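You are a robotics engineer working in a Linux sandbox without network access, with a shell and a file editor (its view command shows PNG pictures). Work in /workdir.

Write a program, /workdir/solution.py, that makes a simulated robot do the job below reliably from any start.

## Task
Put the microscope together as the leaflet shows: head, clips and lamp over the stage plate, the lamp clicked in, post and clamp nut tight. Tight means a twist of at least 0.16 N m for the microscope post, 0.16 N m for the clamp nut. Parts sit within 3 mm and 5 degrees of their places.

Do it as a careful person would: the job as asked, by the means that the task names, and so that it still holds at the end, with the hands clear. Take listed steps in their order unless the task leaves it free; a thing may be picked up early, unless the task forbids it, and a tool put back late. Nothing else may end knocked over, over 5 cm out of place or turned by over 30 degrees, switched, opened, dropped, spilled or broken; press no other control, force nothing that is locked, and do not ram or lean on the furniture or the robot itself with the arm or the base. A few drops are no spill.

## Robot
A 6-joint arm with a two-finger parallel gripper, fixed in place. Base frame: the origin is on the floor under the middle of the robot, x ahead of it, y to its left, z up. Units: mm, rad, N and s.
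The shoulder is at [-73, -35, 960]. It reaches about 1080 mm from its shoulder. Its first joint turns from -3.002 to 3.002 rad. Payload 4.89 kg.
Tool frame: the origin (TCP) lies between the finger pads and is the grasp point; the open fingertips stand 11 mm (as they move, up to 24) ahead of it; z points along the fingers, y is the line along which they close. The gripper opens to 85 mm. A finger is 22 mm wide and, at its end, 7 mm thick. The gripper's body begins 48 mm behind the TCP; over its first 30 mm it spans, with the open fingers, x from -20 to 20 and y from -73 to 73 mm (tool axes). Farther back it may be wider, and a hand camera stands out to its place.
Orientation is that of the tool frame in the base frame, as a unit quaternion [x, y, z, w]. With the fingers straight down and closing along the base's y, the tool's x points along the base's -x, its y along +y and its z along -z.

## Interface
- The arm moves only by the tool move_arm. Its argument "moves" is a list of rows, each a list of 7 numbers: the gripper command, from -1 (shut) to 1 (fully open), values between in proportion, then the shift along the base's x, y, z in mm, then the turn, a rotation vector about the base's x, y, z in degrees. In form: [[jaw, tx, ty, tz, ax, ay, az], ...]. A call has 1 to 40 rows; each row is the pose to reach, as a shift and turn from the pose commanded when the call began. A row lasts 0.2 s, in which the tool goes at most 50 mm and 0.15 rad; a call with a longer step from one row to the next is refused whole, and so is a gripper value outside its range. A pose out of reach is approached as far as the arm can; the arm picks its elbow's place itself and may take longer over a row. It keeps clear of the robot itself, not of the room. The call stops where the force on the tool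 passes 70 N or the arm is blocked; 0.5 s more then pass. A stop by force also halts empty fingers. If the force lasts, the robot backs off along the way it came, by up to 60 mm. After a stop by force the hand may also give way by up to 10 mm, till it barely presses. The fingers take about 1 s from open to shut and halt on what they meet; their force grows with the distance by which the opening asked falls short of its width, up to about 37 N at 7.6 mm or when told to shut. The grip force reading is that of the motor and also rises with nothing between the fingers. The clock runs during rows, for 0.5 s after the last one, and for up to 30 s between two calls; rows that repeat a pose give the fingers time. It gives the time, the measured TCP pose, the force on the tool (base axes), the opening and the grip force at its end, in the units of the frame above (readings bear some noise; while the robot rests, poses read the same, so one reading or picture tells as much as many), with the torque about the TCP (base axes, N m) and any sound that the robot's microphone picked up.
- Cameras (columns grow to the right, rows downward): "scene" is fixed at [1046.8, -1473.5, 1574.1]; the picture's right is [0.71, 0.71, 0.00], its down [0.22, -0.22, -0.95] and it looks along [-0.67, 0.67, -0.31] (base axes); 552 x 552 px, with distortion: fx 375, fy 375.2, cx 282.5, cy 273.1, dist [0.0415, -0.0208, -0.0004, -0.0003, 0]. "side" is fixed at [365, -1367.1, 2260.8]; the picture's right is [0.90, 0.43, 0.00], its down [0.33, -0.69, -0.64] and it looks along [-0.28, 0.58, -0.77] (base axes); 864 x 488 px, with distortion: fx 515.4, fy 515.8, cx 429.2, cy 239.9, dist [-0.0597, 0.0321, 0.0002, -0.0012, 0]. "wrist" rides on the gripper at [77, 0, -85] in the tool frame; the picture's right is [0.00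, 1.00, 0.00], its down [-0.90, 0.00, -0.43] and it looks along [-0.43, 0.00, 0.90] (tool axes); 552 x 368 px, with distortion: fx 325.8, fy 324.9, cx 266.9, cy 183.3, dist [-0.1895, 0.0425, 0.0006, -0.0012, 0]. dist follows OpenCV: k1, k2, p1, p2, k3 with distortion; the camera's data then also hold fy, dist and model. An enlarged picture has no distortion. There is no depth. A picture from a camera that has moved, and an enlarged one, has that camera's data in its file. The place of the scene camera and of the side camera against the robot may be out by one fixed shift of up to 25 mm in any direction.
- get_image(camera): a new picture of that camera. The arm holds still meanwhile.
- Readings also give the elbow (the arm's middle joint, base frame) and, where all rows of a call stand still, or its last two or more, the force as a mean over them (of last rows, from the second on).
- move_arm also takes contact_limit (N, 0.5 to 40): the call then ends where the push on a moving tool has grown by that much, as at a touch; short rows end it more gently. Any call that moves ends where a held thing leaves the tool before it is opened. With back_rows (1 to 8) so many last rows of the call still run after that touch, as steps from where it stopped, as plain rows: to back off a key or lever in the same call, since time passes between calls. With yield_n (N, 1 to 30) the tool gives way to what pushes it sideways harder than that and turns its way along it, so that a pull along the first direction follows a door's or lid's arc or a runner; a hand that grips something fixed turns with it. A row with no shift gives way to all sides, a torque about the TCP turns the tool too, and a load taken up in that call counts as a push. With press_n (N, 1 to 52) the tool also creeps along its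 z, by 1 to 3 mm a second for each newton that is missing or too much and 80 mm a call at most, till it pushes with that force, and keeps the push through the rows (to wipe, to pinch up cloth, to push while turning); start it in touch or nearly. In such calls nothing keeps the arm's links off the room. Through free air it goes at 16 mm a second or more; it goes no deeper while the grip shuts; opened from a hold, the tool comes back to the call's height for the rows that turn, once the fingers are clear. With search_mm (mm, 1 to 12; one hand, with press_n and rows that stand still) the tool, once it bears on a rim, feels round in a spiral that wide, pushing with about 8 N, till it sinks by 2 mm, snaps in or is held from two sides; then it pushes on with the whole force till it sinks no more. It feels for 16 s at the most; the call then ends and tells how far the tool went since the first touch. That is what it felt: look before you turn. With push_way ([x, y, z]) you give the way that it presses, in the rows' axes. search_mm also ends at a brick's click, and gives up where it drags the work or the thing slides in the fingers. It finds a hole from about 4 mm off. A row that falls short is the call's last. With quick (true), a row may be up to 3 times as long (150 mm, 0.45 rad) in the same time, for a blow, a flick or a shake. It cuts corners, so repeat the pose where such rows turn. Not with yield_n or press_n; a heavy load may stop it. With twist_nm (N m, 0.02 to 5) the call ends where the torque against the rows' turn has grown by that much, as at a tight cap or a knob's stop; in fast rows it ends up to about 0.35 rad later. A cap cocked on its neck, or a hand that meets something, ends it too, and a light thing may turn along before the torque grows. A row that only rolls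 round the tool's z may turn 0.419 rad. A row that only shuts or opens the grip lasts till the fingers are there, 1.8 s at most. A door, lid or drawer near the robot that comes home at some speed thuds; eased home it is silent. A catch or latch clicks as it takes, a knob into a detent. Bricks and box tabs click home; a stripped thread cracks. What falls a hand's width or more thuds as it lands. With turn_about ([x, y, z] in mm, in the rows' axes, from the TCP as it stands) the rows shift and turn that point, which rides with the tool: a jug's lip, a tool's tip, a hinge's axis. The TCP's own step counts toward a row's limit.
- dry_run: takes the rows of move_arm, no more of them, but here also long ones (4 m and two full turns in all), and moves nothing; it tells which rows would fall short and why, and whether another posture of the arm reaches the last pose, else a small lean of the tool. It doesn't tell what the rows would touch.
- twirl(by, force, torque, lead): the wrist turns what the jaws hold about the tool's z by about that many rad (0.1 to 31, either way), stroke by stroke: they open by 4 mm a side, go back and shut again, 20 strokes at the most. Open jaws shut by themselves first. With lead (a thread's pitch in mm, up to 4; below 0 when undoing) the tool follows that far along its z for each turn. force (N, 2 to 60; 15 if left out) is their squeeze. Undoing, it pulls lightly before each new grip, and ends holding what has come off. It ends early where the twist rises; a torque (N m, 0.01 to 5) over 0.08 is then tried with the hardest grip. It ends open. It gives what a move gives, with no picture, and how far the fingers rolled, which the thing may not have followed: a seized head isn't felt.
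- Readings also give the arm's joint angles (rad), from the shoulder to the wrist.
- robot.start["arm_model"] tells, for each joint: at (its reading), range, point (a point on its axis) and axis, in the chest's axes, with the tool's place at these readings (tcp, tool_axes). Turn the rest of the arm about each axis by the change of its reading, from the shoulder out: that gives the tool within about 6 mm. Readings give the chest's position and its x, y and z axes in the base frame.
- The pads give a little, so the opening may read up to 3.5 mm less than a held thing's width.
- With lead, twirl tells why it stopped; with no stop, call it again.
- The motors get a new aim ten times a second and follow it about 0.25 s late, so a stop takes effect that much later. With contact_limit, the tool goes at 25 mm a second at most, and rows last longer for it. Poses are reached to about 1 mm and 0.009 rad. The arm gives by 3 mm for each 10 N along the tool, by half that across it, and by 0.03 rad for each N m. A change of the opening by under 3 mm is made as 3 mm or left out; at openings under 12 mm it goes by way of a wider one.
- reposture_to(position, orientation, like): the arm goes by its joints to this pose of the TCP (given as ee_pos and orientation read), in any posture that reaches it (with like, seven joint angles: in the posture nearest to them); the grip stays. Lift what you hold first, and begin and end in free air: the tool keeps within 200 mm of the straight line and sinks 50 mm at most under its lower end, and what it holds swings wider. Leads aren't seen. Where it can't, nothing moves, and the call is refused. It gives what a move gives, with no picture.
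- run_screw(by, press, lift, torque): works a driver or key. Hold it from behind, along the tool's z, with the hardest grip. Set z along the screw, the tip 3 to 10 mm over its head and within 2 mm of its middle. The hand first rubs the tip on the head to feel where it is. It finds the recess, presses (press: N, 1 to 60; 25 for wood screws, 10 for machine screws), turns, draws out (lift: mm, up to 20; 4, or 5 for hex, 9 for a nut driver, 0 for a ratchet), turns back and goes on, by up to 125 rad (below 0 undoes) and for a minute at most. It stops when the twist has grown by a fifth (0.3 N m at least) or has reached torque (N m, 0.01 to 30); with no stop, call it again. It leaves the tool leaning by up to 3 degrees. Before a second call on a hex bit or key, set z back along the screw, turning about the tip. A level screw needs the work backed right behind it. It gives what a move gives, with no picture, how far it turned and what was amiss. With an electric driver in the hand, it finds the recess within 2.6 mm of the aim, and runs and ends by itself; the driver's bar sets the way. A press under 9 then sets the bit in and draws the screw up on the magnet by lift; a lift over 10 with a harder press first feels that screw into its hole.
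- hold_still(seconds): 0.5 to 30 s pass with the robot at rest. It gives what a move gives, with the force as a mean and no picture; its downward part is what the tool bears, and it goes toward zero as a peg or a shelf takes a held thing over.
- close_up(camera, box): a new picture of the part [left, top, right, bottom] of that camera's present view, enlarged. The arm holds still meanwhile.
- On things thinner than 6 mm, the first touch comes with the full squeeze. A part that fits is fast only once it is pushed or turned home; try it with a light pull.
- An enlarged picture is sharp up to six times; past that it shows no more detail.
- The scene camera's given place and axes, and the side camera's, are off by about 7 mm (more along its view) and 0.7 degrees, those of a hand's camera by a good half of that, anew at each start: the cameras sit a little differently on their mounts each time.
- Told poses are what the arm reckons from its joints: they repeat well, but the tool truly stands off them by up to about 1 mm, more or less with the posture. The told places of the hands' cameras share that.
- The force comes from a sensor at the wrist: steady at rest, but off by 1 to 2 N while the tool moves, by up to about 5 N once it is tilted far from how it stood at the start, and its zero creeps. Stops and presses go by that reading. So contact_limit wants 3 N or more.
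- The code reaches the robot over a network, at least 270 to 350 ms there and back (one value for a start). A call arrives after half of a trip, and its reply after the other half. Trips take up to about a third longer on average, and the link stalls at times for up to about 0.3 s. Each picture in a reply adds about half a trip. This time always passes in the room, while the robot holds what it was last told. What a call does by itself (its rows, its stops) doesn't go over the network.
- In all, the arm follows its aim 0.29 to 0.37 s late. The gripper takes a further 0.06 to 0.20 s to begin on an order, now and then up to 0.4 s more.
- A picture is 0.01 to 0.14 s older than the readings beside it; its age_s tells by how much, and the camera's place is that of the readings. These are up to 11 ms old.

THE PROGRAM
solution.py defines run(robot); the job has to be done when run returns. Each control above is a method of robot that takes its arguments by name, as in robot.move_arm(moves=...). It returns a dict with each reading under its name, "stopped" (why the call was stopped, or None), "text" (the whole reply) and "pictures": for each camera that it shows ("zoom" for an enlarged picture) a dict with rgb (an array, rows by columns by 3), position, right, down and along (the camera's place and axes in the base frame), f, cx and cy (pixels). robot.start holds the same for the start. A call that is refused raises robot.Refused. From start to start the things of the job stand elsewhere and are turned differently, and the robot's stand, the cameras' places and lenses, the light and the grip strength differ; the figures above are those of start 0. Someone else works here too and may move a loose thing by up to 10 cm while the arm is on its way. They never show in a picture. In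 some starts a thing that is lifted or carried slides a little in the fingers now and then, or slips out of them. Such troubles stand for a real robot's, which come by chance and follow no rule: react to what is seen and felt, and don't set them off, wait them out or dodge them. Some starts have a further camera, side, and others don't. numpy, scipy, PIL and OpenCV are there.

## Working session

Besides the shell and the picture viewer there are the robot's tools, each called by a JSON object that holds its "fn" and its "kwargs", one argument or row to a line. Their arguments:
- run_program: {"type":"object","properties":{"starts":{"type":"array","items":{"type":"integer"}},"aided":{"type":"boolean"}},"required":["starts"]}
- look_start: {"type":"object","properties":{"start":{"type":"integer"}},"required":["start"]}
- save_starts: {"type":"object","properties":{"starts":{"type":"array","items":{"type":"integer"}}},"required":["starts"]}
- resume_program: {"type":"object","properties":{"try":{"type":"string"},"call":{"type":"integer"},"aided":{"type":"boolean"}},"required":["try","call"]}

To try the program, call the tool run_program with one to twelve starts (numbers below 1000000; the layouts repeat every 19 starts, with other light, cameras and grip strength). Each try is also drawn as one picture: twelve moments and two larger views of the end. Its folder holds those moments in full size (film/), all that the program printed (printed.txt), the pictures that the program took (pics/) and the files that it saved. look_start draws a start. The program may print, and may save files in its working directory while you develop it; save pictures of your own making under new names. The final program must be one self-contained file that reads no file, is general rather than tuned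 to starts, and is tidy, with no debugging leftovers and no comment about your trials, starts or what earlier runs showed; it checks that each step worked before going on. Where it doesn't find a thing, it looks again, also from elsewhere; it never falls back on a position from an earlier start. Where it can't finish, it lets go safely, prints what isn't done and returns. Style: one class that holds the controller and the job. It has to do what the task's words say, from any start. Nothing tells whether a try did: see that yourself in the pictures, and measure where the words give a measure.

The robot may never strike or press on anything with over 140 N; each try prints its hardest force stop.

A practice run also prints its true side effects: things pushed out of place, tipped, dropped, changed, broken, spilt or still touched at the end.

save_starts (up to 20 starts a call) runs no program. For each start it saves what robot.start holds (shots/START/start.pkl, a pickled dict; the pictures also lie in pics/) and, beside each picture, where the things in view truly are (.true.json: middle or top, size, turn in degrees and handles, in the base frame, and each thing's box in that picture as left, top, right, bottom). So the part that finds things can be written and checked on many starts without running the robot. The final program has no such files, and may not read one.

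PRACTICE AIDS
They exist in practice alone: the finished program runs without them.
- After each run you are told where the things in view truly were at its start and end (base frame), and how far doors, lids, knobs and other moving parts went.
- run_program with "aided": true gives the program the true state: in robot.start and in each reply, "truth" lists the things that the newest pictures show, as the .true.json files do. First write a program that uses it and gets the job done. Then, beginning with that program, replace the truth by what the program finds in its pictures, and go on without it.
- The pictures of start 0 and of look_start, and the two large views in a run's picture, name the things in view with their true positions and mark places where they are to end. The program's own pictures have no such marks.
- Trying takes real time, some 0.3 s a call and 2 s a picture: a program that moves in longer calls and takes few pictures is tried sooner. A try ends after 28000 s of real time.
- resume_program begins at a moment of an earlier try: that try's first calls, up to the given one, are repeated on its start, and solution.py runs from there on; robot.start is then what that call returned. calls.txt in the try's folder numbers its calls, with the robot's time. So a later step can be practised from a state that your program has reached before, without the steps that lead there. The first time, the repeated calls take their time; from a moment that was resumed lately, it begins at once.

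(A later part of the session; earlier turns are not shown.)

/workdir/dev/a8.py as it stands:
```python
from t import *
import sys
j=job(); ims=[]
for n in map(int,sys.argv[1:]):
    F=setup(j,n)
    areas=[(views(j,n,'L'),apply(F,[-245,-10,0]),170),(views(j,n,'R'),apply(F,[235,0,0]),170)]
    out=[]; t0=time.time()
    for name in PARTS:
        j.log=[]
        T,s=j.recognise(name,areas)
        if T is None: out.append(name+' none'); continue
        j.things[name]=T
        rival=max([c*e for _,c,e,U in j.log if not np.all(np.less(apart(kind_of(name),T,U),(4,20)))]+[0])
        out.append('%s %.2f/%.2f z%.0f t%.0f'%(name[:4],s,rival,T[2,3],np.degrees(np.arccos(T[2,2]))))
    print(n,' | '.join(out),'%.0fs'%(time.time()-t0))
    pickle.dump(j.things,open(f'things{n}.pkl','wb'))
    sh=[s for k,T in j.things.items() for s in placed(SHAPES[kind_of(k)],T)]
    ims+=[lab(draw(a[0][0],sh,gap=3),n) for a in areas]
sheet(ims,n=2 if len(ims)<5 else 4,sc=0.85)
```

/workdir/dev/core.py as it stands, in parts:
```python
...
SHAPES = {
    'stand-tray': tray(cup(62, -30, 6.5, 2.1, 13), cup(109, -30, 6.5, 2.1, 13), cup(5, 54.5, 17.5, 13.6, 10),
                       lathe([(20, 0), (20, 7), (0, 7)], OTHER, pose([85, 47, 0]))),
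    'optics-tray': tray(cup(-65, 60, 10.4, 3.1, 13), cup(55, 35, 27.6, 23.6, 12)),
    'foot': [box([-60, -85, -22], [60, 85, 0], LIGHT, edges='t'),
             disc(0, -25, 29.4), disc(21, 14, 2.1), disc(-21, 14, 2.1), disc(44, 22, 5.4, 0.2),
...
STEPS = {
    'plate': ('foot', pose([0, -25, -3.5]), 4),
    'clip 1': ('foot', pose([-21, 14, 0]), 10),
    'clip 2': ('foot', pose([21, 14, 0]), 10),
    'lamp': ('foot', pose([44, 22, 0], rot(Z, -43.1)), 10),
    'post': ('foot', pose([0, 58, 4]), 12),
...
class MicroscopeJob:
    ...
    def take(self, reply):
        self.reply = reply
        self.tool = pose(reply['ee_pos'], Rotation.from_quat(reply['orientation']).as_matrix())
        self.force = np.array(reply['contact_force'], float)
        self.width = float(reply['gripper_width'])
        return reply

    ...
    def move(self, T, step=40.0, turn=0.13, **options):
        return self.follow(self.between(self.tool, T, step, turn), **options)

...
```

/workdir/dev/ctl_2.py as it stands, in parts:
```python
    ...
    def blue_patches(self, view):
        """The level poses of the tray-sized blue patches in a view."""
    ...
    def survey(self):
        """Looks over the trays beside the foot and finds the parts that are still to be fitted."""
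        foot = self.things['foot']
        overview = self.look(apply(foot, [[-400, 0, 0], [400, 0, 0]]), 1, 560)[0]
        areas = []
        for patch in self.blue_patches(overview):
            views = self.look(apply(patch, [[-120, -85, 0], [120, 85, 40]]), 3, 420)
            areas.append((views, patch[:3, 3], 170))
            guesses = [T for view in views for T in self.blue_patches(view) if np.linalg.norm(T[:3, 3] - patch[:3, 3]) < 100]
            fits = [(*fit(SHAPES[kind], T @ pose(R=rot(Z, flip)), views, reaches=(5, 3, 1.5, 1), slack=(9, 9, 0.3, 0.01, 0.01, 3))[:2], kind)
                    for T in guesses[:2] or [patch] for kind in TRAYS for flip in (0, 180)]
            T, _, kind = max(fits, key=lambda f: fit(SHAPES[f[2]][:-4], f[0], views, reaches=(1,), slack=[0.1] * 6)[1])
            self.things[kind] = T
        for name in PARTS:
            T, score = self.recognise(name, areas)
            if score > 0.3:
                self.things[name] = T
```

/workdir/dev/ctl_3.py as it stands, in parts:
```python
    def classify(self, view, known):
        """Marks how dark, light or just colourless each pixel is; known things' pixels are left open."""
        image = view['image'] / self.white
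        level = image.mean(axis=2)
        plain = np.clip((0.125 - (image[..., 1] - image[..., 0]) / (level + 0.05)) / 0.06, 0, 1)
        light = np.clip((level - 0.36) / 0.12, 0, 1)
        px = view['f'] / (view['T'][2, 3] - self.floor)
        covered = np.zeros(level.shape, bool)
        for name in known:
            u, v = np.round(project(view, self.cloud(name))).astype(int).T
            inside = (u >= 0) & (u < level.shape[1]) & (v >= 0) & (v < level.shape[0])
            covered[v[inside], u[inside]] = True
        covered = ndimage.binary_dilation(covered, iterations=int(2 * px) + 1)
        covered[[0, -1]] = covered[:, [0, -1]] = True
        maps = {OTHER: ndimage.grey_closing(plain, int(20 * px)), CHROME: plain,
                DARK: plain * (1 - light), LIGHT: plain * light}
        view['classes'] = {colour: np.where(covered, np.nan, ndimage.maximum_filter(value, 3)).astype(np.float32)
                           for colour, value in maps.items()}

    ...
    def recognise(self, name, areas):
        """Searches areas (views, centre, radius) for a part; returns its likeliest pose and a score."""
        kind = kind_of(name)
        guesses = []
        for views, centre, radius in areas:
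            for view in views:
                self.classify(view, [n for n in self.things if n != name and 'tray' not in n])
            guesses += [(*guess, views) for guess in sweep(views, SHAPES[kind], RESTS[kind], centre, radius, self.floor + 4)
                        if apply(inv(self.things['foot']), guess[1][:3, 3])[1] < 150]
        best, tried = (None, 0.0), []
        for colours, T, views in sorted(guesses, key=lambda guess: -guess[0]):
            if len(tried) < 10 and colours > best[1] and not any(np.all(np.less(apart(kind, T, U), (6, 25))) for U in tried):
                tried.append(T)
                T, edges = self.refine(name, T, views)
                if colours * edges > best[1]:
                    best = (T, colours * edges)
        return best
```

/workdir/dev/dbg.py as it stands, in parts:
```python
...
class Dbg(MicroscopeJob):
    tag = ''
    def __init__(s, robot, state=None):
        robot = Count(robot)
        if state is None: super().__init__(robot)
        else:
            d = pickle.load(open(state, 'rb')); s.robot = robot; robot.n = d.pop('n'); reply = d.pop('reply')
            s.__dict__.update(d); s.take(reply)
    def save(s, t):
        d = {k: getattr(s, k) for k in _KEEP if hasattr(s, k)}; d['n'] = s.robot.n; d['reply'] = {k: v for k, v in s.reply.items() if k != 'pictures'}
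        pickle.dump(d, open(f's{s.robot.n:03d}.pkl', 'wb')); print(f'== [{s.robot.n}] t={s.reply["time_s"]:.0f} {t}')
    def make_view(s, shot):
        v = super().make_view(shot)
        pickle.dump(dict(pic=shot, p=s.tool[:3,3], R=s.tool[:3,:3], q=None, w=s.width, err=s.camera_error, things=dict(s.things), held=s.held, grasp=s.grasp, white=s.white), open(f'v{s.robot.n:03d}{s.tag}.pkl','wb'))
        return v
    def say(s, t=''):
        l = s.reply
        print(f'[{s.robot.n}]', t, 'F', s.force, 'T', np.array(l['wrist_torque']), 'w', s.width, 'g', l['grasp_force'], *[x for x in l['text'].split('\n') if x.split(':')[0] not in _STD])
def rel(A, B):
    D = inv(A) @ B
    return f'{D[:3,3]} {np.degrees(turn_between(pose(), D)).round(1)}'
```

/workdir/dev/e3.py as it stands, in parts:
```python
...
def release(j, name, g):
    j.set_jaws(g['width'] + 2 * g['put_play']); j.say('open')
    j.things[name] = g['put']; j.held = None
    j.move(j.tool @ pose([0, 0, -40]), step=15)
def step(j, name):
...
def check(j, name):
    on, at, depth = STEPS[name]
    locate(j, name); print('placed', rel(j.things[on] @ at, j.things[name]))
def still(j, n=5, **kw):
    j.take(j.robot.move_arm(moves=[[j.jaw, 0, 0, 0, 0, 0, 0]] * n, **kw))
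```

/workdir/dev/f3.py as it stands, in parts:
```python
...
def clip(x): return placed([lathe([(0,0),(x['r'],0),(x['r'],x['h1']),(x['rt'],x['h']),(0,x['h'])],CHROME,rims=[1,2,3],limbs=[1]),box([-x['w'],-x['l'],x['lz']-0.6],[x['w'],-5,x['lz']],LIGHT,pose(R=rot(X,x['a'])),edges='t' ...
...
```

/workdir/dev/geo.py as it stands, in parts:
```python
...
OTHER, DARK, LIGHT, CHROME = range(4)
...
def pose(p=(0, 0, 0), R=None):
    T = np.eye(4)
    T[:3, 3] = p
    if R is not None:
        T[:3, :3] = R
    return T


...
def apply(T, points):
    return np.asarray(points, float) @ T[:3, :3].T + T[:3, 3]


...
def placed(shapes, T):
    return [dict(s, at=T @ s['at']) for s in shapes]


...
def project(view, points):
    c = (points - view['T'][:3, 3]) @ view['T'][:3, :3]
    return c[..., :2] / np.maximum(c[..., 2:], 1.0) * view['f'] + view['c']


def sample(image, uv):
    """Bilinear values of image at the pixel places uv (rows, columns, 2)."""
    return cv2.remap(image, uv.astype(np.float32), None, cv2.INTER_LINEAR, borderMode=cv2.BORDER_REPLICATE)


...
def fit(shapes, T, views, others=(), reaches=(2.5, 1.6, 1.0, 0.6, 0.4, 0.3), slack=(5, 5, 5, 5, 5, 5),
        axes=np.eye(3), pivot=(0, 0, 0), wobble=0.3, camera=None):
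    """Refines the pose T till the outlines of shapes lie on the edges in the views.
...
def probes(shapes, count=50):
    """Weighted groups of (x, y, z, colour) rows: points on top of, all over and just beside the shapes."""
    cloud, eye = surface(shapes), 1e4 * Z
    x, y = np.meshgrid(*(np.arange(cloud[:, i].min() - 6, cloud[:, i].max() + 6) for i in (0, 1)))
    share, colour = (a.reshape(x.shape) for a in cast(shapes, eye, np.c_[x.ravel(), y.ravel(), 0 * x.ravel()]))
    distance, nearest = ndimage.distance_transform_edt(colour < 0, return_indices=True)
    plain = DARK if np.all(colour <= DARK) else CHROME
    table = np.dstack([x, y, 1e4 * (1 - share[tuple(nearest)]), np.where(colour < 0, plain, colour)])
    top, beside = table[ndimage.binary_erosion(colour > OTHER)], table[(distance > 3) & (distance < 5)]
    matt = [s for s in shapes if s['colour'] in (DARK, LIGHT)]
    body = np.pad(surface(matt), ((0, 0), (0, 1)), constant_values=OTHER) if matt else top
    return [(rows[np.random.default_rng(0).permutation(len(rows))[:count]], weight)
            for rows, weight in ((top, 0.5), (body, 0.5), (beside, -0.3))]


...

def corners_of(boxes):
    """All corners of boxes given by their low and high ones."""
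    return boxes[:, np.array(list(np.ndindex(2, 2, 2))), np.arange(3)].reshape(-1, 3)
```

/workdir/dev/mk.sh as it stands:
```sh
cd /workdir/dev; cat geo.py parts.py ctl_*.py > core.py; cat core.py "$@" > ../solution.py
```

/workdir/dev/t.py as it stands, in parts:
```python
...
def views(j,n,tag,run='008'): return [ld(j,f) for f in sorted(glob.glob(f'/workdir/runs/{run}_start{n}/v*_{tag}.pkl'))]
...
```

View /workdir/pics/m1.png

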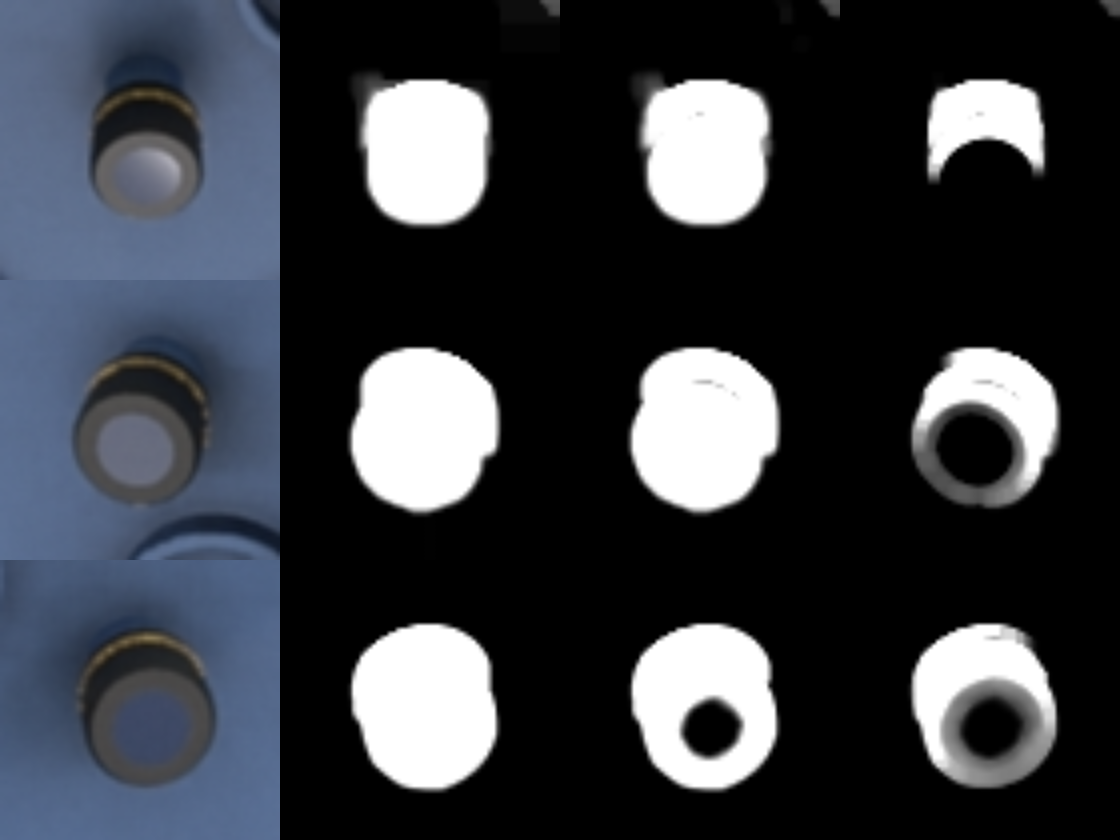

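```bash
cd /workdir/dev; python3 - <<'E'
s=open('geo.py').read()
a=s.index("    return [(rows[np.random"); b=s.index("def corners_of")
s=s[:a]+'''    return [rows[np.random.default_rng(0).permutation(len(rows))[:count]] for rows in (top, body, beside)]


def sweep(views, shapes, rests, area, size, cell=2.0):
    """Scored poses on the level area of this size at which the colours in the views suit the shapes."""
    pad = int(80 / cell)
    columns, rows = (int(length / cell) for length in size)
    x, y = np.meshgrid(*(cell * (np.arange(-pad, n + pad) - n / 2) for n in (columns, rows)))

    @functools.cache
    def layer(colour, level):
        points = apply(area, np.dstack([x, y, np.full(x.shape, 3.0 * level)]))
        seen = np.array([sample(v['classes'][colour], project(v, points)) for v in views])
        return np.where(np.isfinite(seen).sum(axis=0) > 1, np.fmin.reduce(seen), 0)

    def match(group, R):
        shifts = np.round(group[:, :3] @ R.T / [cell, cell, 3]).astype(int) + [pad, pad, 0]
        return sum(layer(colour, level)[j:j + rows, i:i + columns]
                   for (i, j, level), colour in zip(shifts, group[:, 3])) / len(group)

    found = []
    for k, rest in enumerate(rests):
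        top, body, beside = probes(placed(shapes, rest))
        for R in (rot(Z, yaw) for yaw in range(0, 360, 6)):
            score = np.sqrt(match(top, R)) * match(body, R) * (1 - 0.65 * match(beside, R))
            for j, i in np.argwhere((score > 0.36) & (score == ndimage.maximum_filter(score, 9))):
                place = [x[j + pad, i + pad], y[j + pad, i + pad], 0]
                found.append((float(score[j, i]) * (0.9 if k else 1.0), area @ pose(place, R) @ rest))
    return found


'''+s[b:]
s=s.replace('"""Weighted groups of (x, y, z, colour) rows','"""Three groups of (x, y, z, colour) rows')
open('geo.py','w').write(s)
s=open('ctl_3.py').read()
s=s.replace("        light = np.clip((level - 0.36) / 0.12, 0, 1)\n","")
s=s.replace("DARK: plain * (1 - light), LIGHT: plain * light}","DARK: plain * np.clip((0.66 - level) / 0.15, 0, 1), LIGHT: plain * np.clip((level - 0.32) / 0.12, 0, 1)}")
s=s.replace("for views, centre, radius in areas:","for views, area, size in areas:").replace("centre, radius, self.floor + 4)","area, size)").replace("(views, centre, radius)","(views, pose, size)")
s=s.replace("                if colours * edges > best[1]:","                self.log.append((name, colours, edges, T))\n                if colours * edges > best[1]:")
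open('ctl_3.py','w').write(s)
s=open('ctl_2.py').read()
s=s.replace("            areas.append((views, patch[:3, 3], 170))\n","").replace("            self.things[kind] = T\n","            self.things[kind] = T\n            areas.append((views, T, (300, 230)))\n")
open('ctl_2.py','w').write(s)
s=open('a8.py').read()
s=s.replace("    areas=[(views(j,n,'L'),apply(F,[-245,-10,0]),170),(views(j,n,'R'),apply(F,[235,0,0]),170)]\n","""    areas=[]
    for tag,c,k in (('L',-245,'stand-tray'),('R',235,'optics-tray')):
        vs=views(j,n,tag); T=[T for T in j.blue_patches(vs[0]) if np.linalg.norm(T[:3,3]-apply(F,[c,0,0]))<100][0]
        if T[:3,0]@F[:3,0]<0: T=T@pose(R=rot(Z,180))
        j.things[k]=fit(SHAPES[k],T,vs,reaches=(5,3,1.5,1),slack=(9,9,.3,.01,.01,3))[0]; areas.append((vs,j.things[k],(300,230)))
""")
open('a8.py','w').write(s)
s=open('dbg.py').read()
s=s.replace("    tag = ''\n","    tag = ''; log = []\n")
open('dbg.py','w').write(s)
E
sh mk.sh; python3 a8.py 0 1 3 5 6 7 9 11 15 16
```

```text
0 head 0.38/0.25 z743 t0 | arm 0.49/0.12 z745 t0 | plat 0.76/0.00 z753 t0 | post 0.57/0.00 z745 t0 | eyep 0.73/0.64 z746 t0 | eyep 0.64/0.00 z745 t0 | ring 0.66/0.00 z746 t0 | nut 0.67/0.50 z746 t0 | lamp 0.52/0.00 z754 t89 | clip 0.81/0.79 z759 t2 | clip 0.79/0.58 z758 t3 12s
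1 head 0.39/0.24 z742 t0 | arm 0.55/0.00 z742 t0 | plat 0.70/0.00 z749 t0 | post 0.65/0.00 z742 t0 | eyep 0.80/0.77 z744 t0 | eyep 0.77/0.00 z743 t0 | ring 0.68/0.00 z743 t0 | nut 0.71/0.30 z742 t0 | lamp 0.58/0.00 z752 t89 | clip 0.80/0.64 z756 t2 | clip 0.64/0.53 z753 t19 11s
3 head 0.34/0.29 z742 t0 | arm 0.59/0.16 z743 t0 | plat 0.74/0.00 z749 t0 | post 0.67/0.00 z743 t0 | eyep 0.85/0.81 z744 t0 | eyep 0.81/0.00 z744 t0 | ring 0.68/0.00 z744 t0 | nut 0.66/0.54 z743 t0 | lamp 0.62/0.00 z753 t89 | clip 0.85/0.58 z756 t2 | clip 0.72/0.47 z753 t8 14s
5 head 0.39/0.32 z742 t0 | arm 0.55/0.00 z743 t0 | plat 0.81/0.00 z751 t0 | post 0.66/0.00 z743 t0 | eyep 0.85/0.83 z743 t0 | eyep 0.83/0.00 z743 t0 | ring 0.68/0.00 z744 t0 | nut 0.65/0.50 z744 t0 | lamp 0.58/0.00 z752 t90 | clip 0.81/0.70 z757 t1 | clip 0.70/0.48 z753 t8 12s
6 head 0.45/0.41 z743 t0 | arm 0.48/0.14 z744 t0 | plat 0.78/0.00 z753 t0 | post 0.49/0.00 z745 t0 | eyep 0.79/0.78 z745 t0 | eyep 0.78/0.00 z745 t0 | ring 0.63/0.00 z746 t0 | nut 0.66/0.48 z745 t0 | lamp 0.51/0.00 z752 t88 | clip 0.83/0.79 z758 t3 | clip 0.79/0.54 z759 t3 13s
7 head 0.51/0.19 z741 t0 | arm 0.60/0.00 z742 t0 | plat 0.75/0.00 z748 t0 | post 0.69/0.00 z742 t0 | eyep 0.84/0.79 z744 t0 | eyep 0.79/0.00 z744 t0 | ring 0.77/0.00 z742 t0 | nut 0.69/0.54 z742 t0 | lamp 0.44/0.17 z751 t83 | clip 0.83/0.81 z756 t1 | clip 0.81/0.61 z756 t1 12s
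9 head 0.40/0.22 z743 t0 | arm 0.56/0.00 z743 t0 | plat 0.79/0.00 z750 t0 | post 0.61/0.00 z743 t0 | eyep 0.74/0.73 z744 t0 | eyep 0.73/0.00 z745 t0 | ring 0.67/0.00 z744 t0 | nut 0.65/0.40 z743 t0 | lamp 0.49/0.18 z752 t87 | clip 0.79/0.77 z757 t3 | clip 0.77/0.55 z758 t1 12s
11 head 0.30/0.23 z743 t0 | arm 0.41/0.33 z744 t0 | plat 0.81/0.00 z753 t0 | post 0.61/0.00 z744 t0 | eyep 0.83/0.75 z745 t0 | eyep 0.75/0.00 z743 t0 | ring 0.72/0.00 z746 t0 | nut 0.71/0.51 z745 t0 | lamp 0.58/0.00 z752 t89 | clip 0.80/0.63 z758 t2 | clip 0.63/0.62 z751 t11 12s
15 head 0.36/0.26 z742 t0 | arm 0.59/0.18 z743 t0 | plat 0.80/0.00 z751 t0 | post 0.70/0.00 z743 t0 | eyep 0.87/0.84 z743 t0 | eyep 0.84/0.00 z743 t0 | ring 0.69/0.00 z744 t0 | nut 0.65/0.55 z744 t0 | lamp 0.55/0.00 z752 t89 | clip 0.79/0.61 z757 t2 | clip 0.64/0.46 z750 t11 11s
16 head 0.34/0.23 z742 t0 | arm 0.50/0.10 z744 t0 | plat 0.74/0.00 z752 t0 | post 0.54/0.13 z744 t0 | eyep 0.76/0.67 z745 t0 | eyep 0.67/0.00 z744 t0 | ring 0.67/0.00 z746 t0 | nut 0.59/0.42 z746 t0 | lamp 0.56/0.21 z753 t87 | clip 0.85/0.82 z758 t2 | clip 0.82/0.58 z758 t2 12s
```

```bash
cd /workdir/dev; cat > r4.py <<'E'
def run(robot):
    j = Dbg(robot, '/workdir/runs/010_start2/s144.pkl')
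    j.things['eyepiece 2'] = pose([539.3, 313.3, 743.5])
    j.things['post'] = j.things['foot'] @ STEPS['post'][1]; j.held = None
    j.move(j.tool @ pose([0, 0, -60]), step=15); check(j, 'post')
    for name in ('ring', 'arm', 'nut', 'head', 'eyepiece 1', 'eyepiece 2'):
        g = step(j, name)
        left = (j.tool @ j.grasp - g['put'])[:3, 3] @ g['put'][:3, 2]
        if left > (8 if name == 'nut' else 2.5):
            j.save('stuck')
            still(j, 5, press_n=8, search_mm=3, push_way=[float(v) for v in -g['put'][:3, 2]]); j.say('search ' + rel(g['put'], j.tool @ j.grasp))
        if name == 'nut':
            for k in range(4):
                j.take(j.robot.twirl(by=31, force=20, torque=0.22, lead=1.25)); j.say('twirl ' + rel(g['put'], j.tool @ j.grasp))
                if 'twist' in j.reply['text']: break
        release(j, name, g); check(j, name)
    j.save('end')
E
sh mk.sh dbg.py e3.py r4.py
```

```text
(no output)
```

{"fn": "resume_program", "kwargs": {
  "try": "010_start2",
  "call": 144
}}

```text
start 2: the program crashed; ended at 458 s after 6 calls; force stops 0; side effects: ms post is still touched; ms stage does not stay where it was left; ms foot does not stay where it was left; ms clip1 does not stay where it was left; picture: runs/012_start2/film.png
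truly, at the start (base frame, mm): round stage plate middle [265.0, 682.0, 754.0], turned -45.0 degrees; stage clip middle [182.0, 632.0, 758.0], turned -45.0 degrees; stage clip middle [215.0, 600.0, 758.0], turned -45.0 degrees; stop ring middle [166.0, 696.0, 750.0], turned -45.0 degrees; focus arm middle [120.0, 771.0, 764.0], turned -45.0 degrees; microscope head middle [570.0, 419.0, 797.0], turned -170.0 degrees; eyepiece middle [418.0, 393.0, 766.0], turned -44.0 degrees; eyepiece middle [539.0, 313.0, 766.0], turned 71.0 degrees; spot lamp middle [501.0, 462.0, 783.0], turned -44.0 degrees; microscope post middle [216.0, 746.0, 811.0], turned -45.0 degrees; clamp nut middle [126.0, 656.0, 753.0], turned -45.0 degrees; blue parts tray middle [517.0, 374.0, 748.0], turned -44.0 degrees; microscope foot middle [357.0, 555.0, 759.0], turned -45.0 degrees
truly, at the end (base frame, mm): round stage plate middle [212.0, 620.0, 777.0], turned 1.0 degrees; stage clip middle [218.0, 648.0, 777.0], turned 34.0 degrees; stage clip middle [183.0, 624.0, 780.0], turned 33.0 degrees; stop ring middle [96.0, 717.0, 750.0], turned -48.0 degrees; focus arm middle [54.0, 793.0, 764.0], turned -48.0 degrees; microscope head middle [570.0, 419.0, 797.0], turned -170.0 degrees; eyepiece middle [418.0, 393.0, 766.0], turned -44.0 degrees; eyepiece middle [539.0, 313.0, 766.0], turned 71.0 degrees; spot lamp middle [222.0, 674.0, 800.0], turned 33.0 degrees; microscope post middle [169.0, 692.0, 847.0], turned 6.0 degrees; clamp nut middle [54.0, 678.0, 753.0], turned -48.0 degrees; microscope foot middle [197.0, 640.0, 774.0], turned 33.0 degrees; blue parts tray middle [104.0, 731.0, 748.0], turned -48.0 degrees; microscope leaflet middle [584.0, 747.0, 873.0], turned -48.0 degrees
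locate post 0.15 moved [1.23 0.32 1.21] [-0.   0.1 -0.4] at [399.03 595.74 766.86]
placed [1.23 0.32 1.21] [-0.   0.1 -0.4]
== [149] t=453 ring
Traceback (most recent call last):
  File "solution.py", line 992, in run
    g = step(j, name)
  File "solution.py", line 972, in step
    locate(j, name)
    ~~~~~~^^^^^^^^^
  File "solution.py", line 940, in locate
    views = j.look(j.cloud(name), 2, 220, [name])
  File "solution.py", line 811, in look
    self.travel(T)
    ~~~~~~~~~~~^^^
  File "solution.py", line 782, in travel
    raise Trouble('the arm was stopped on its way')
<run_path>.Trouble: the arm was stopped on its way
```

```bash
cd /workdir; d=$(ls -d runs/* | tail -1); echo $d; grep -v "^again\|inhand lifted\|lifted" $d/printed.txt | sed 's/mean force.*\] \?//; s/the force on the tool changed.*//' | cut -c1-200
```

```text
runs/012_start2
locate post 0.15 moved [1.23 0.32 1.21] [-0.   0.1 -0.4] at [399.03 595.74 766.86]
placed [1.23 0.32 1.21] [-0.   0.1 -0.4]
== [149] t=453 ring
Traceback (most recent call last):
  File "solution.py", line 992, in run
    g = step(j, name)
  File "solution.py", line 972, in step
    locate(j, name)
    ~~~~~~^^^^^^^^^
  File "solution.py", line 940, in locate
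    views = j.look(j.cloud(name), 2, 220, [name])
  File "solution.py", line 811, in look
    self.travel(T)
    ~~~~~~~~~~~^^^
  File "solution.py", line 782, in travel
    raise Trouble('the arm was stopped on its way')
<run_path>.Trouble: the arm was stopped on its way
```

```bash
cd /workdir/dev; sed -i "s/    j.move(j.tool @ pose(\[0, 0, -60\]), step=15); check/    j.set_jaws(34); j.move(j.tool @ pose([0, 0, -60]), step=15); check/" r4.py; sh mk.sh dbg.py e3.py r4.py; cat > pr.sh <<'E'
cd /workdir; d=${1:-$(ls -d runs/* | tail -1)}; echo $d; grep -v "^again\|inhand lifted\|lifted" $d/printed.txt | sed 's/mean force: \[[^]]*\] \?//; s/the force on the tool changed.*//' | cut -c1-200
E
```

```text
(no output)
```

{"fn": "resume_program", "kwargs": {
  "try": "010_start2",
  "call": 144
}}

```text
start 2: the program ran to its end; ended at 959 s after 145 calls; force stops 0; side effects: none; picture: runs/013_start2/film.png
truly, at the start (base frame, mm): round stage plate middle [265.0, 682.0, 754.0], turned -45.0 degrees; stage clip middle [182.0, 632.0, 758.0], turned -45.0 degrees; stage clip middle [215.0, 600.0, 758.0], turned -45.0 degrees; stop ring middle [166.0, 696.0, 750.0], turned -45.0 degrees; focus arm middle [120.0, 771.0, 764.0], turned -45.0 degrees; microscope head middle [570.0, 419.0, 797.0], turned -170.0 degrees; eyepiece middle [418.0, 393.0, 766.0], turned -44.0 degrees; eyepiece middle [539.0, 313.0, 766.0], turned 71.0 degrees; spot lamp middle [501.0, 462.0, 783.0], turned -44.0 degrees; microscope post middle [216.0, 746.0, 811.0], turned -45.0 degrees; clamp nut middle [126.0, 656.0, 753.0], turned -45.0 degrees; blue parts tray middle [517.0, 374.0, 748.0], turned -44.0 degrees; microscope foot middle [357.0, 555.0, 759.0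], turned -45.0 degrees
truly, at the end (base frame, mm): round stage plate middle [340.0, 537.0, 762.0], turned -77.0 degrees; stage clip middle [368.0, 537.0, 763.0], turned -44.0 degrees; stage clip middle [339.0, 567.0, 763.0], turned -45.0 degrees; stop ring middle [398.0, 596.0, 842.0], turned -72.0 degrees; focus arm middle [365.0, 563.0, 868.0], turned -44.0 degrees; microscope head middle [340.0, 536.0, 889.0], turned -43.0 degrees; eyepiece middle [310.0, 545.0, 937.0], turned -27.0 degrees; eyepiece middle [351.0, 507.0, 937.0], turned 93.0 degrees; spot lamp middle [393.0, 539.0, 788.0], turned -45.0 degrees; microscope post middle [398.0, 596.0, 833.0], turned -66.0 degrees; clamp nut middle [398.0, 596.0, 897.0], turned 26.0 degrees; microscope foot middle [357.0, 555.0, 759.0], turned -45.0 degrees; blue parts tray middle [517.0, 374.0, 748.0], turned -44.0 degrees; microscope leaflet middle [584.0, 747.0, 873.0], turned -48.0 degrees; blue parts tray middle [173.0, 711.0, 748.0], turned -45.0 degrees
.81 tool frame [ 0.16 -0.01  0.42] [-0.14  0.18 -0.03]
== [258] t=879 hover
[259] touch [ 0.32 -0.51 23.1 ] [-0.1 -0.4 -0.1] F [0.  1.8 2.1] T [-0.21 -0.03 -0.03] w 28.7 g 43.2 stopped in row 2: the force on the tool changed by as much as was asked; the commanded pose now lies on the row's line, as far along as the tool got
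== [259] t=881 stuck
[260] search [ 2.85 -0.38  3.06] [-0.7  0.2 -0.3] F [-0.6  0.9  2.1] T [-0.22 -0.04 -0.03] w 28.7 g 42.4 mean force: [-1.54, 0.08, 5.83] the tool went since the first touch: [7.7, 7.9, -16.9] stopped in row 5: it sank and bears again, or is held from two sides; the commanded pose is now the measured one
[261] open F [-0.7  1.2  1.3] T [-0.2  -0.02 -0.02] w 41.2 g 0.0 mean force: [-0.69, 1.28, 1.24]
locate eyepiece 1 0.86 moved [ 3.3  -0.13  3.  ] [ 0.  -0.2  0. ] at [317.9  552.59 918.41]
placed [0.12 3.3  3.  ] [ 0.2 -0.2 90.2]
== [266] t=898 eyepiece 2
locate eyepiece 2 0.89 moved [-0.78 -0.16  1.6 ] [ 0.1  0.1 -0. ] at [538.52 313.14 745.1 ]
plan cost 1.3 lean 8 w 29 depth 4.0
[273] down [ 0.22 -0.27  0.11] [-0. -0.  0.] F [0.1 0.7 2.3] T [-0.09 -0.04  0.06] w 41.2 g 0.0 mean force: [-0.3, 0.6, 1.92]
again [ 0.23 -0.27  0.01] [-0. -0.  0.]
[275] shut [ 0.25 -0.27 -0.09] [-0. -0.  0.] F [-0.7  0.8  2.3] T [-0.1  -0.15  0.06] w 28.7 g 42.6 mean force: [-0.38, 0.57, 2.25]
inhand shut 0.78 tool frame [ 0.29 -0.47  0.27] [-0.04  0.2  -0.03]
[277] lifted F [-0.7  0.4  0.8] T [-0.03 -0.13  0.03] w 28.7 g 42.8 mean force: [-0.64, 0.65, 1.16]
inhand lifted 0.81 tool frame [ 0.25 -0.46  0.23] [-0.04  0.1  -0.04]
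[280] hover [ 0.13  0.55 23.77] [ 0.2 -0.2  0. ] F [0.  1.3 1. ] T [-0.21  0.09  0.01] w 28.7 g 43.2 mean force: [-0.52, 1.42, 0.78]
inhand hover 0.86 tool frame [ 0.29 -0.46  0.22] [-0.07  0.14 -0.04]
== [281] t=932 hover
[282] touch [ 0.75  0.19 21.26] [ 0.2 -0.2  0. ] F [-0.8  2.   0.2] T [-0.28 -0.04 -0.06] w 28.7 g 43.0 stopped in row 3: the force on the tool changed by as much as was asked; the commanded pose now lies on the row's line, as far along as the tool got
== [282] t=934 stuck
[283] search [ 7.86 -0.07  3.12] [0.3 0.4 0.7] F [-6.  -2.3  6.4] T [-0.3   0.18  0.04] w 28.7 g 42.7 mean force: [-1.0, -0.59, 7.7] the tool went since the first touch: [5.7, 5.2, 2.1]
[284] open F [-0.6  1.3  1.3] T [-0.21  0.   -0.03] w 40.3 g 0.0 mean force: [-0.84, 1.1, 1.07]
locate eyepiece 2 0.79 moved [3.36 0.58 2.83] [0.9 0.3 0.6] at [357.23 513.75 918.22]
placed [-0.59  3.36  2.83] [ 0.5  0.9 90.8]
== [289] t=958 end
```

```bash
sh /workdir/dev/pr.sh
```

```text
runs/013_start2
locate post 0.81 moved [0.21 0.2  0.49] [ 0.1  0.1 -0.2] at [398.22 596.37 766.13]
placed [0.21 0.2  0.49] [ 0.1  0.1 -0.2]
== [150] t=454 ring
locate ring 0.84 moved [0.14 0.51 1.43] [-0. -0. -0.] at [166.16 696.63 744.68]
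plan cost 1.7 lean 0 w 36 depth 1.6
[157] down [-0.14  0.51 -0.53] [-0.1 -0.2 -0.1] F [-0.5  0.5  0.6] T [-0.07 -0.06  0.04] w 47.5 g 0.0 
[159] shut [-0.06  0.07 -0.03] [ 0.   0.3 -0.1] F [-0.7  0.4  0.2] T [-0.04 -0.09  0.04] w 36.0 g 43.1 
inhand shut 0.73 tool frame [-0.47 -0.16 -0.06] [ 0.01 -0.73  0.  ]
[164] hover [-0.09  0.04 67.94] [-0.2  0.1 -0.3] F [-0.4  0.   0.8] T [ 0.01 -0.04  0.05] w 36.0 g 43.1 
inhand hover 0.72 tool frame [-0.62 -0.15  0.03] [-0.01 -1.19  0.  ]
== [165] t=488 hover
[166] touch [-0.17  0.07 47.84] [ 0.2  0.1 -0. ] F [0.1 0.  0.5] T [-0.04  0.03  0.01] w 36.0 g 42.5 stopped in row 7: 
== [166] t=491 stuck
[167] search [-0.46 -0.61  0.63] [ 0.3 -0.5  0.1] F [-0.2  2.3  1.7] T [-0.08 -0.1   0.04] w 36.0 g 42.2 the tool went since the first touch: [-0.1, -1.0, 0.1] stopped in row 5: it sank and bears agai
[168] open F [-0.5  0.9  0.8] T [-0.12 -0.07  0.05] w 47.5 g 0.1 
locate ring 0.93 moved [-0.3  -0.53  0.73] [ 0.   0.1 -0.5] at [398.17 595.95 836.37]
placed [ 0.53 -0.3   0.73] [-0.1  0.1 89.2]
== [173] t=511 arm
locate arm 0.72 moved [0.08 0.35 0.57] [-0.1  0.1 -0. ] at [153.54 804.25 743.45]
plan cost 0.8 lean 0 w 36 depth 4.2
[180] down [ 0.54 -0.4   0.25] [ 0.1 -0.2  0.1] F [-0.2  0.5  1. ] T [-0.07 -0.03  0.04] w 47.5 g 0.0 
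[182] shut [-0.17 -0.4  -0.16] [-0.6  0.2  0.2] F [-0.6  0.7  1.3] T [-0.07 -0.08  0.03] w 36.0 g 43.3 
inhand shut 0.69 tool frame [ 0.11 -0.05 -0.07] [-0.4   0.08 -0.07]
[187] hover [-0.23  0.36 55.81] [-0.2 -0.2  0.1] F [-0.3  0.8 -1.1] T [-0.05 -0.09  0.05] w 36.0 g 43.3 
inhand hover 0.69 tool frame [ 0.09 -0.04 -0.07] [-0.49  0.11 -0.01]
== [188] t=546 hover
[189] touch [-0.05 -0.31 -0.19] [0.  0.2 0.1] F [-0.2  0.5 -1. ] T [-0.02 -0.09  0.04] w 36.0 g 42.7 stopped in row 14: 
[190] open F [-0.3  1.2  1.2] T [-0.17 -0.04  0.05] w 48.5 g 0.1 
locate arm 0.70 moved [ 0.52 -0.02 -1.19] [ 0.6  0.2 -0.7] at [398.38 596.19 846.46]
placed [ 0.52 -0.02 -1.19] [ 0.6  0.2 -0.7]
== [195] t=561 nut
locate nut 0.86 moved [-0.25  0.15 -0.02] [-0.2  0.1 -0. ] at [126.26 656.48 743.84]
plan cost 1.4 lean 0 w 30 depth 1.8
[202] down [ 0.65 -0.1  -0.49] [0.2 0.1 0.1] F [-1.1  0.5  0.9] T [-0.06 -0.16  0.04] w 42.2 g 0.0 
[204] shut [-0.28  0.27 -0.09] [-0.5  0.2  0.1] F [-0.4  0.5  1.5] T [-0.05 -0.07  0.04] w 29.0 g 42.9 
inhand shut 0.81 tool frame [ 0.14  0.22 -0.31] [0.   0.75 0.01]
[209] hover [-0.02  0.07 16.5 ] [0.1 0.1 0. ] F [-0.7  0.   0.8] T [ 0.01 -0.09  0.04] w 29.0 g 43.4 
inhand hover 0.70 tool frame [-0.18  0.18 -0.1 ] [0.1  0.29 0.01]
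== [210] t=591 hover
[211] touch [ 0.33 -0.79  7.9 ] [ 0. -0.  0.] F [ 1.1  0.6 -5.4] T [-0.03 -0.16  0.04] w 29.0 g 42.6 stopped in row 4: 
[212] twirl [-0.5  -0.01  7.5 ] [  -0.1    0.5 -149.3] F [0.  0.3 1.4] T [-0.05  0.02  0.04] w 43.9 g 0.0 fingers rolled: 18.326 strokes: 7
[213] twirl [0.3  0.72 5.  ] [   0.     0.7 -149.1] F [-0.9  0.9  1. ] T [-0.12 -0.14  0.03] w 43.9 g 0.1 fingers rolled: 15.708 strokes: 6
[214] twirl [-0.38 -0.87  3.6 ] [ -1.   -0.7 -32.5] F [-0.7  0.7  1.3] T [-0.1  -0.09  0.03] w 43.9 g 0.0 fingers rolled: 7.976 strokes: 5 stopped: the twist at the wrist rose to the torque asked for
[215] open F [-0.9  0.4  0.9] T [-0.05 -0.14  0.03] w 41.2 g 0.0 
locate nut 0.73 moved [-0.3  -0.24  1.32] [ 0.  -0.  -0.3] at [398.03 596.29 888.96]
placed [ 0.24 -0.3   1.32] [ 0.   0.  89.4]
== [220] t=791 head
locate head 0.45 moved [ 0.17  0.78 -0.2 ] [ 0.1 -0.1 -0.6] at [569.87 418.03 742.91]
plan cost 1.7 lean 0 w 44 depth -10.8
[227] down [-0.45  0.09 -0.05] [-0.2  0.1 -0.1] F [-0.4  1.2  1.5] T [-0.16 -0.07  0.05] w 56.1 g 0.1 
[229] shut [ 0.29 -0.09 -0.05] [-0.2  0.1 -0.1] F [-0.3  0.9  1.3] T [-0.09 -0.07  0.05] w 50.2 g 42.4 
inhand shut 0.61 tool frame [ 0.23  0.07 -1.17] [-0.21  0.22 -0.39]
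[234] hover [-0.22  0.06 43.69] [0.3 0.1 0.1] F [-0.6  1.4 -3. ] T [-0.2  -0.1   0.04] w 50.2 g 42.3 
inhand hover 0.60 tool frame [ 0.   -1.17 -0.9 ] [ 0.62  0.32 -0.5 ]
== [235] t=825 hover
[236] touch [-0.29  0.26 41.38] [0.3 0.1 0.1] F [-0.6  0.8 -1.1] T [-0.14 -0.09  0.04] w 50.2 g 42.7 stopped in row 3: 
== [236] t=827 stuck
[237] search [3.16 1.11 3.18] [-0.2 -0.2  0.1] F [-0.8  1.2 -0.8] T [-0.16 -0.13  0.07] w 50.2 g 42.6 the tool went since the first touch: [3.4, -0.9, -38.0] stopped in row 5: it sank and bears again,
[238] open F [-0.7  0.8  1.8] T [-0.1  -0.1   0.05] w 56.4 g 0.0 
locate head 0.33 moved [ 2.22 -0.77  0.88] [-0.3 -0.1  0.6] at [340.41 535.84 832.61]
placed [ 2.22 -0.77  0.88] [-0.3 -0.1  0.6]
== [243] t=849 eyepiece 1
locate eyepiece 1 0.92 moved [-0.08  0.23  3.05] [-0. -0.  0.] at [417.64 393.13 745.3 ]
plan cost 1.3 lean 8 w 29 depth 4.0
[250] down [-0.17  0.16 -0.34] [0.2 0.1 0.1] F [-1.1  0.2  1.8] T [ 0.   -0.2   0.06] w 40.3 g 0.0 
[252] shut [-0.03  0.12 -0.42] [-0.1 -0.2 -0.1] F [-0.7  0.7  1.9] T [-0.07 -0.12  0.05] w 28.7 g 42.9 
inhand shut 0.81 tool frame [ 0.1  -0.1   0.42] [-0.03  0.07 -0.02]
[257] hover [-0.19 -0.33 23.53] [-0.1 -0.3 -0.1] F [-0.8  1.3  0.9] T [-0.21 -0.01 -0.02] w 28.7 g 42.6 
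inhand hover 0.81 tool frame [ 0.16 -0.01  0.42] [-0.14  0.18 -0.03]
== [258] t=879 hover
[259] touch [ 0.32 -0.51 23.1 ] [-0.1 -0.4 -0.1] F [0.  1.8 2.1] T [-0.21 -0.03 -0.03] w 28.7 g 43.2 stopped in row 2: 
== [259] t=881 stuck
[260] search [ 2.85 -0.38  3.06] [-0.7  0.2 -0.3] F [-0.6  0.9  2.1] T [-0.22 -0.04 -0.03] w 28.7 g 42.4 the tool went since the first touch: [7.7, 7.9, -16.9] stopped in row 5: it sank and bears agai
[261] open F [-0.7  1.2  1.3] T [-0.2  -0.02 -0.02] w 41.2 g 0.0 
locate eyepiece 1 0.86 moved [ 3.3  -0.13  3.  ] [ 0.  -0.2  0. ] at [317.9  552.59 918.41]
placed [0.12 3.3  3.  ] [ 0.2 -0.2 90.2]
== [266] t=898 eyepiece 2
locate eyepiece 2 0.89 moved [-0.78 -0.16  1.6 ] [ 0.1  0.1 -0. ] at [538.52 313.14 745.1 ]
plan cost 1.3 lean 8 w 29 depth 4.0
[273] down [ 0.22 -0.27  0.11] [-0. -0.  0.] F [0.1 0.7 2.3] T [-0.09 -0.04  0.06] w 41.2 g 0.0 
[275] shut [ 0.25 -0.27 -0.09] [-0. -0.  0.] F [-0.7  0.8  2.3] T [-0.1  -0.15  0.06] w 28.7 g 42.6 
inhand shut 0.78 tool frame [ 0.29 -0.47  0.27] [-0.04  0.2  -0.03]
[280] hover [ 0.13  0.55 23.77] [ 0.2 -0.2  0. ] F [0.  1.3 1. ] T [-0.21  0.09  0.01] w 28.7 g 43.2 
inhand hover 0.86 tool frame [ 0.29 -0.46  0.22] [-0.07  0.14 -0.04]
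== [281] t=932 hover
[282] touch [ 0.75  0.19 21.26] [ 0.2 -0.2  0. ] F [-0.8  2.   0.2] T [-0.28 -0.04 -0.06] w 28.7 g 43.0 stopped in row 3: 
== [282] t=934 stuck
[283] search [ 7.86 -0.07  3.12] [0.3 0.4 0.7] F [-6.  -2.3  6.4] T [-0.3   0.18  0.04] w 28.7 g 42.7 the tool went since the first touch: [5.7, 5.2, 2.1]
[284] open F [-0.6  1.3  1.3] T [-0.21  0.   -0.03] w 40.3 g 0.0 
locate eyepiece 2 0.79 moved [3.36 0.58 2.83] [0.9 0.3 0.6] at [357.23 513.75 918.22]
placed [-0.59  3.36  2.83] [ 0.5  0.9 90.8]
== [289] t=958 end
```

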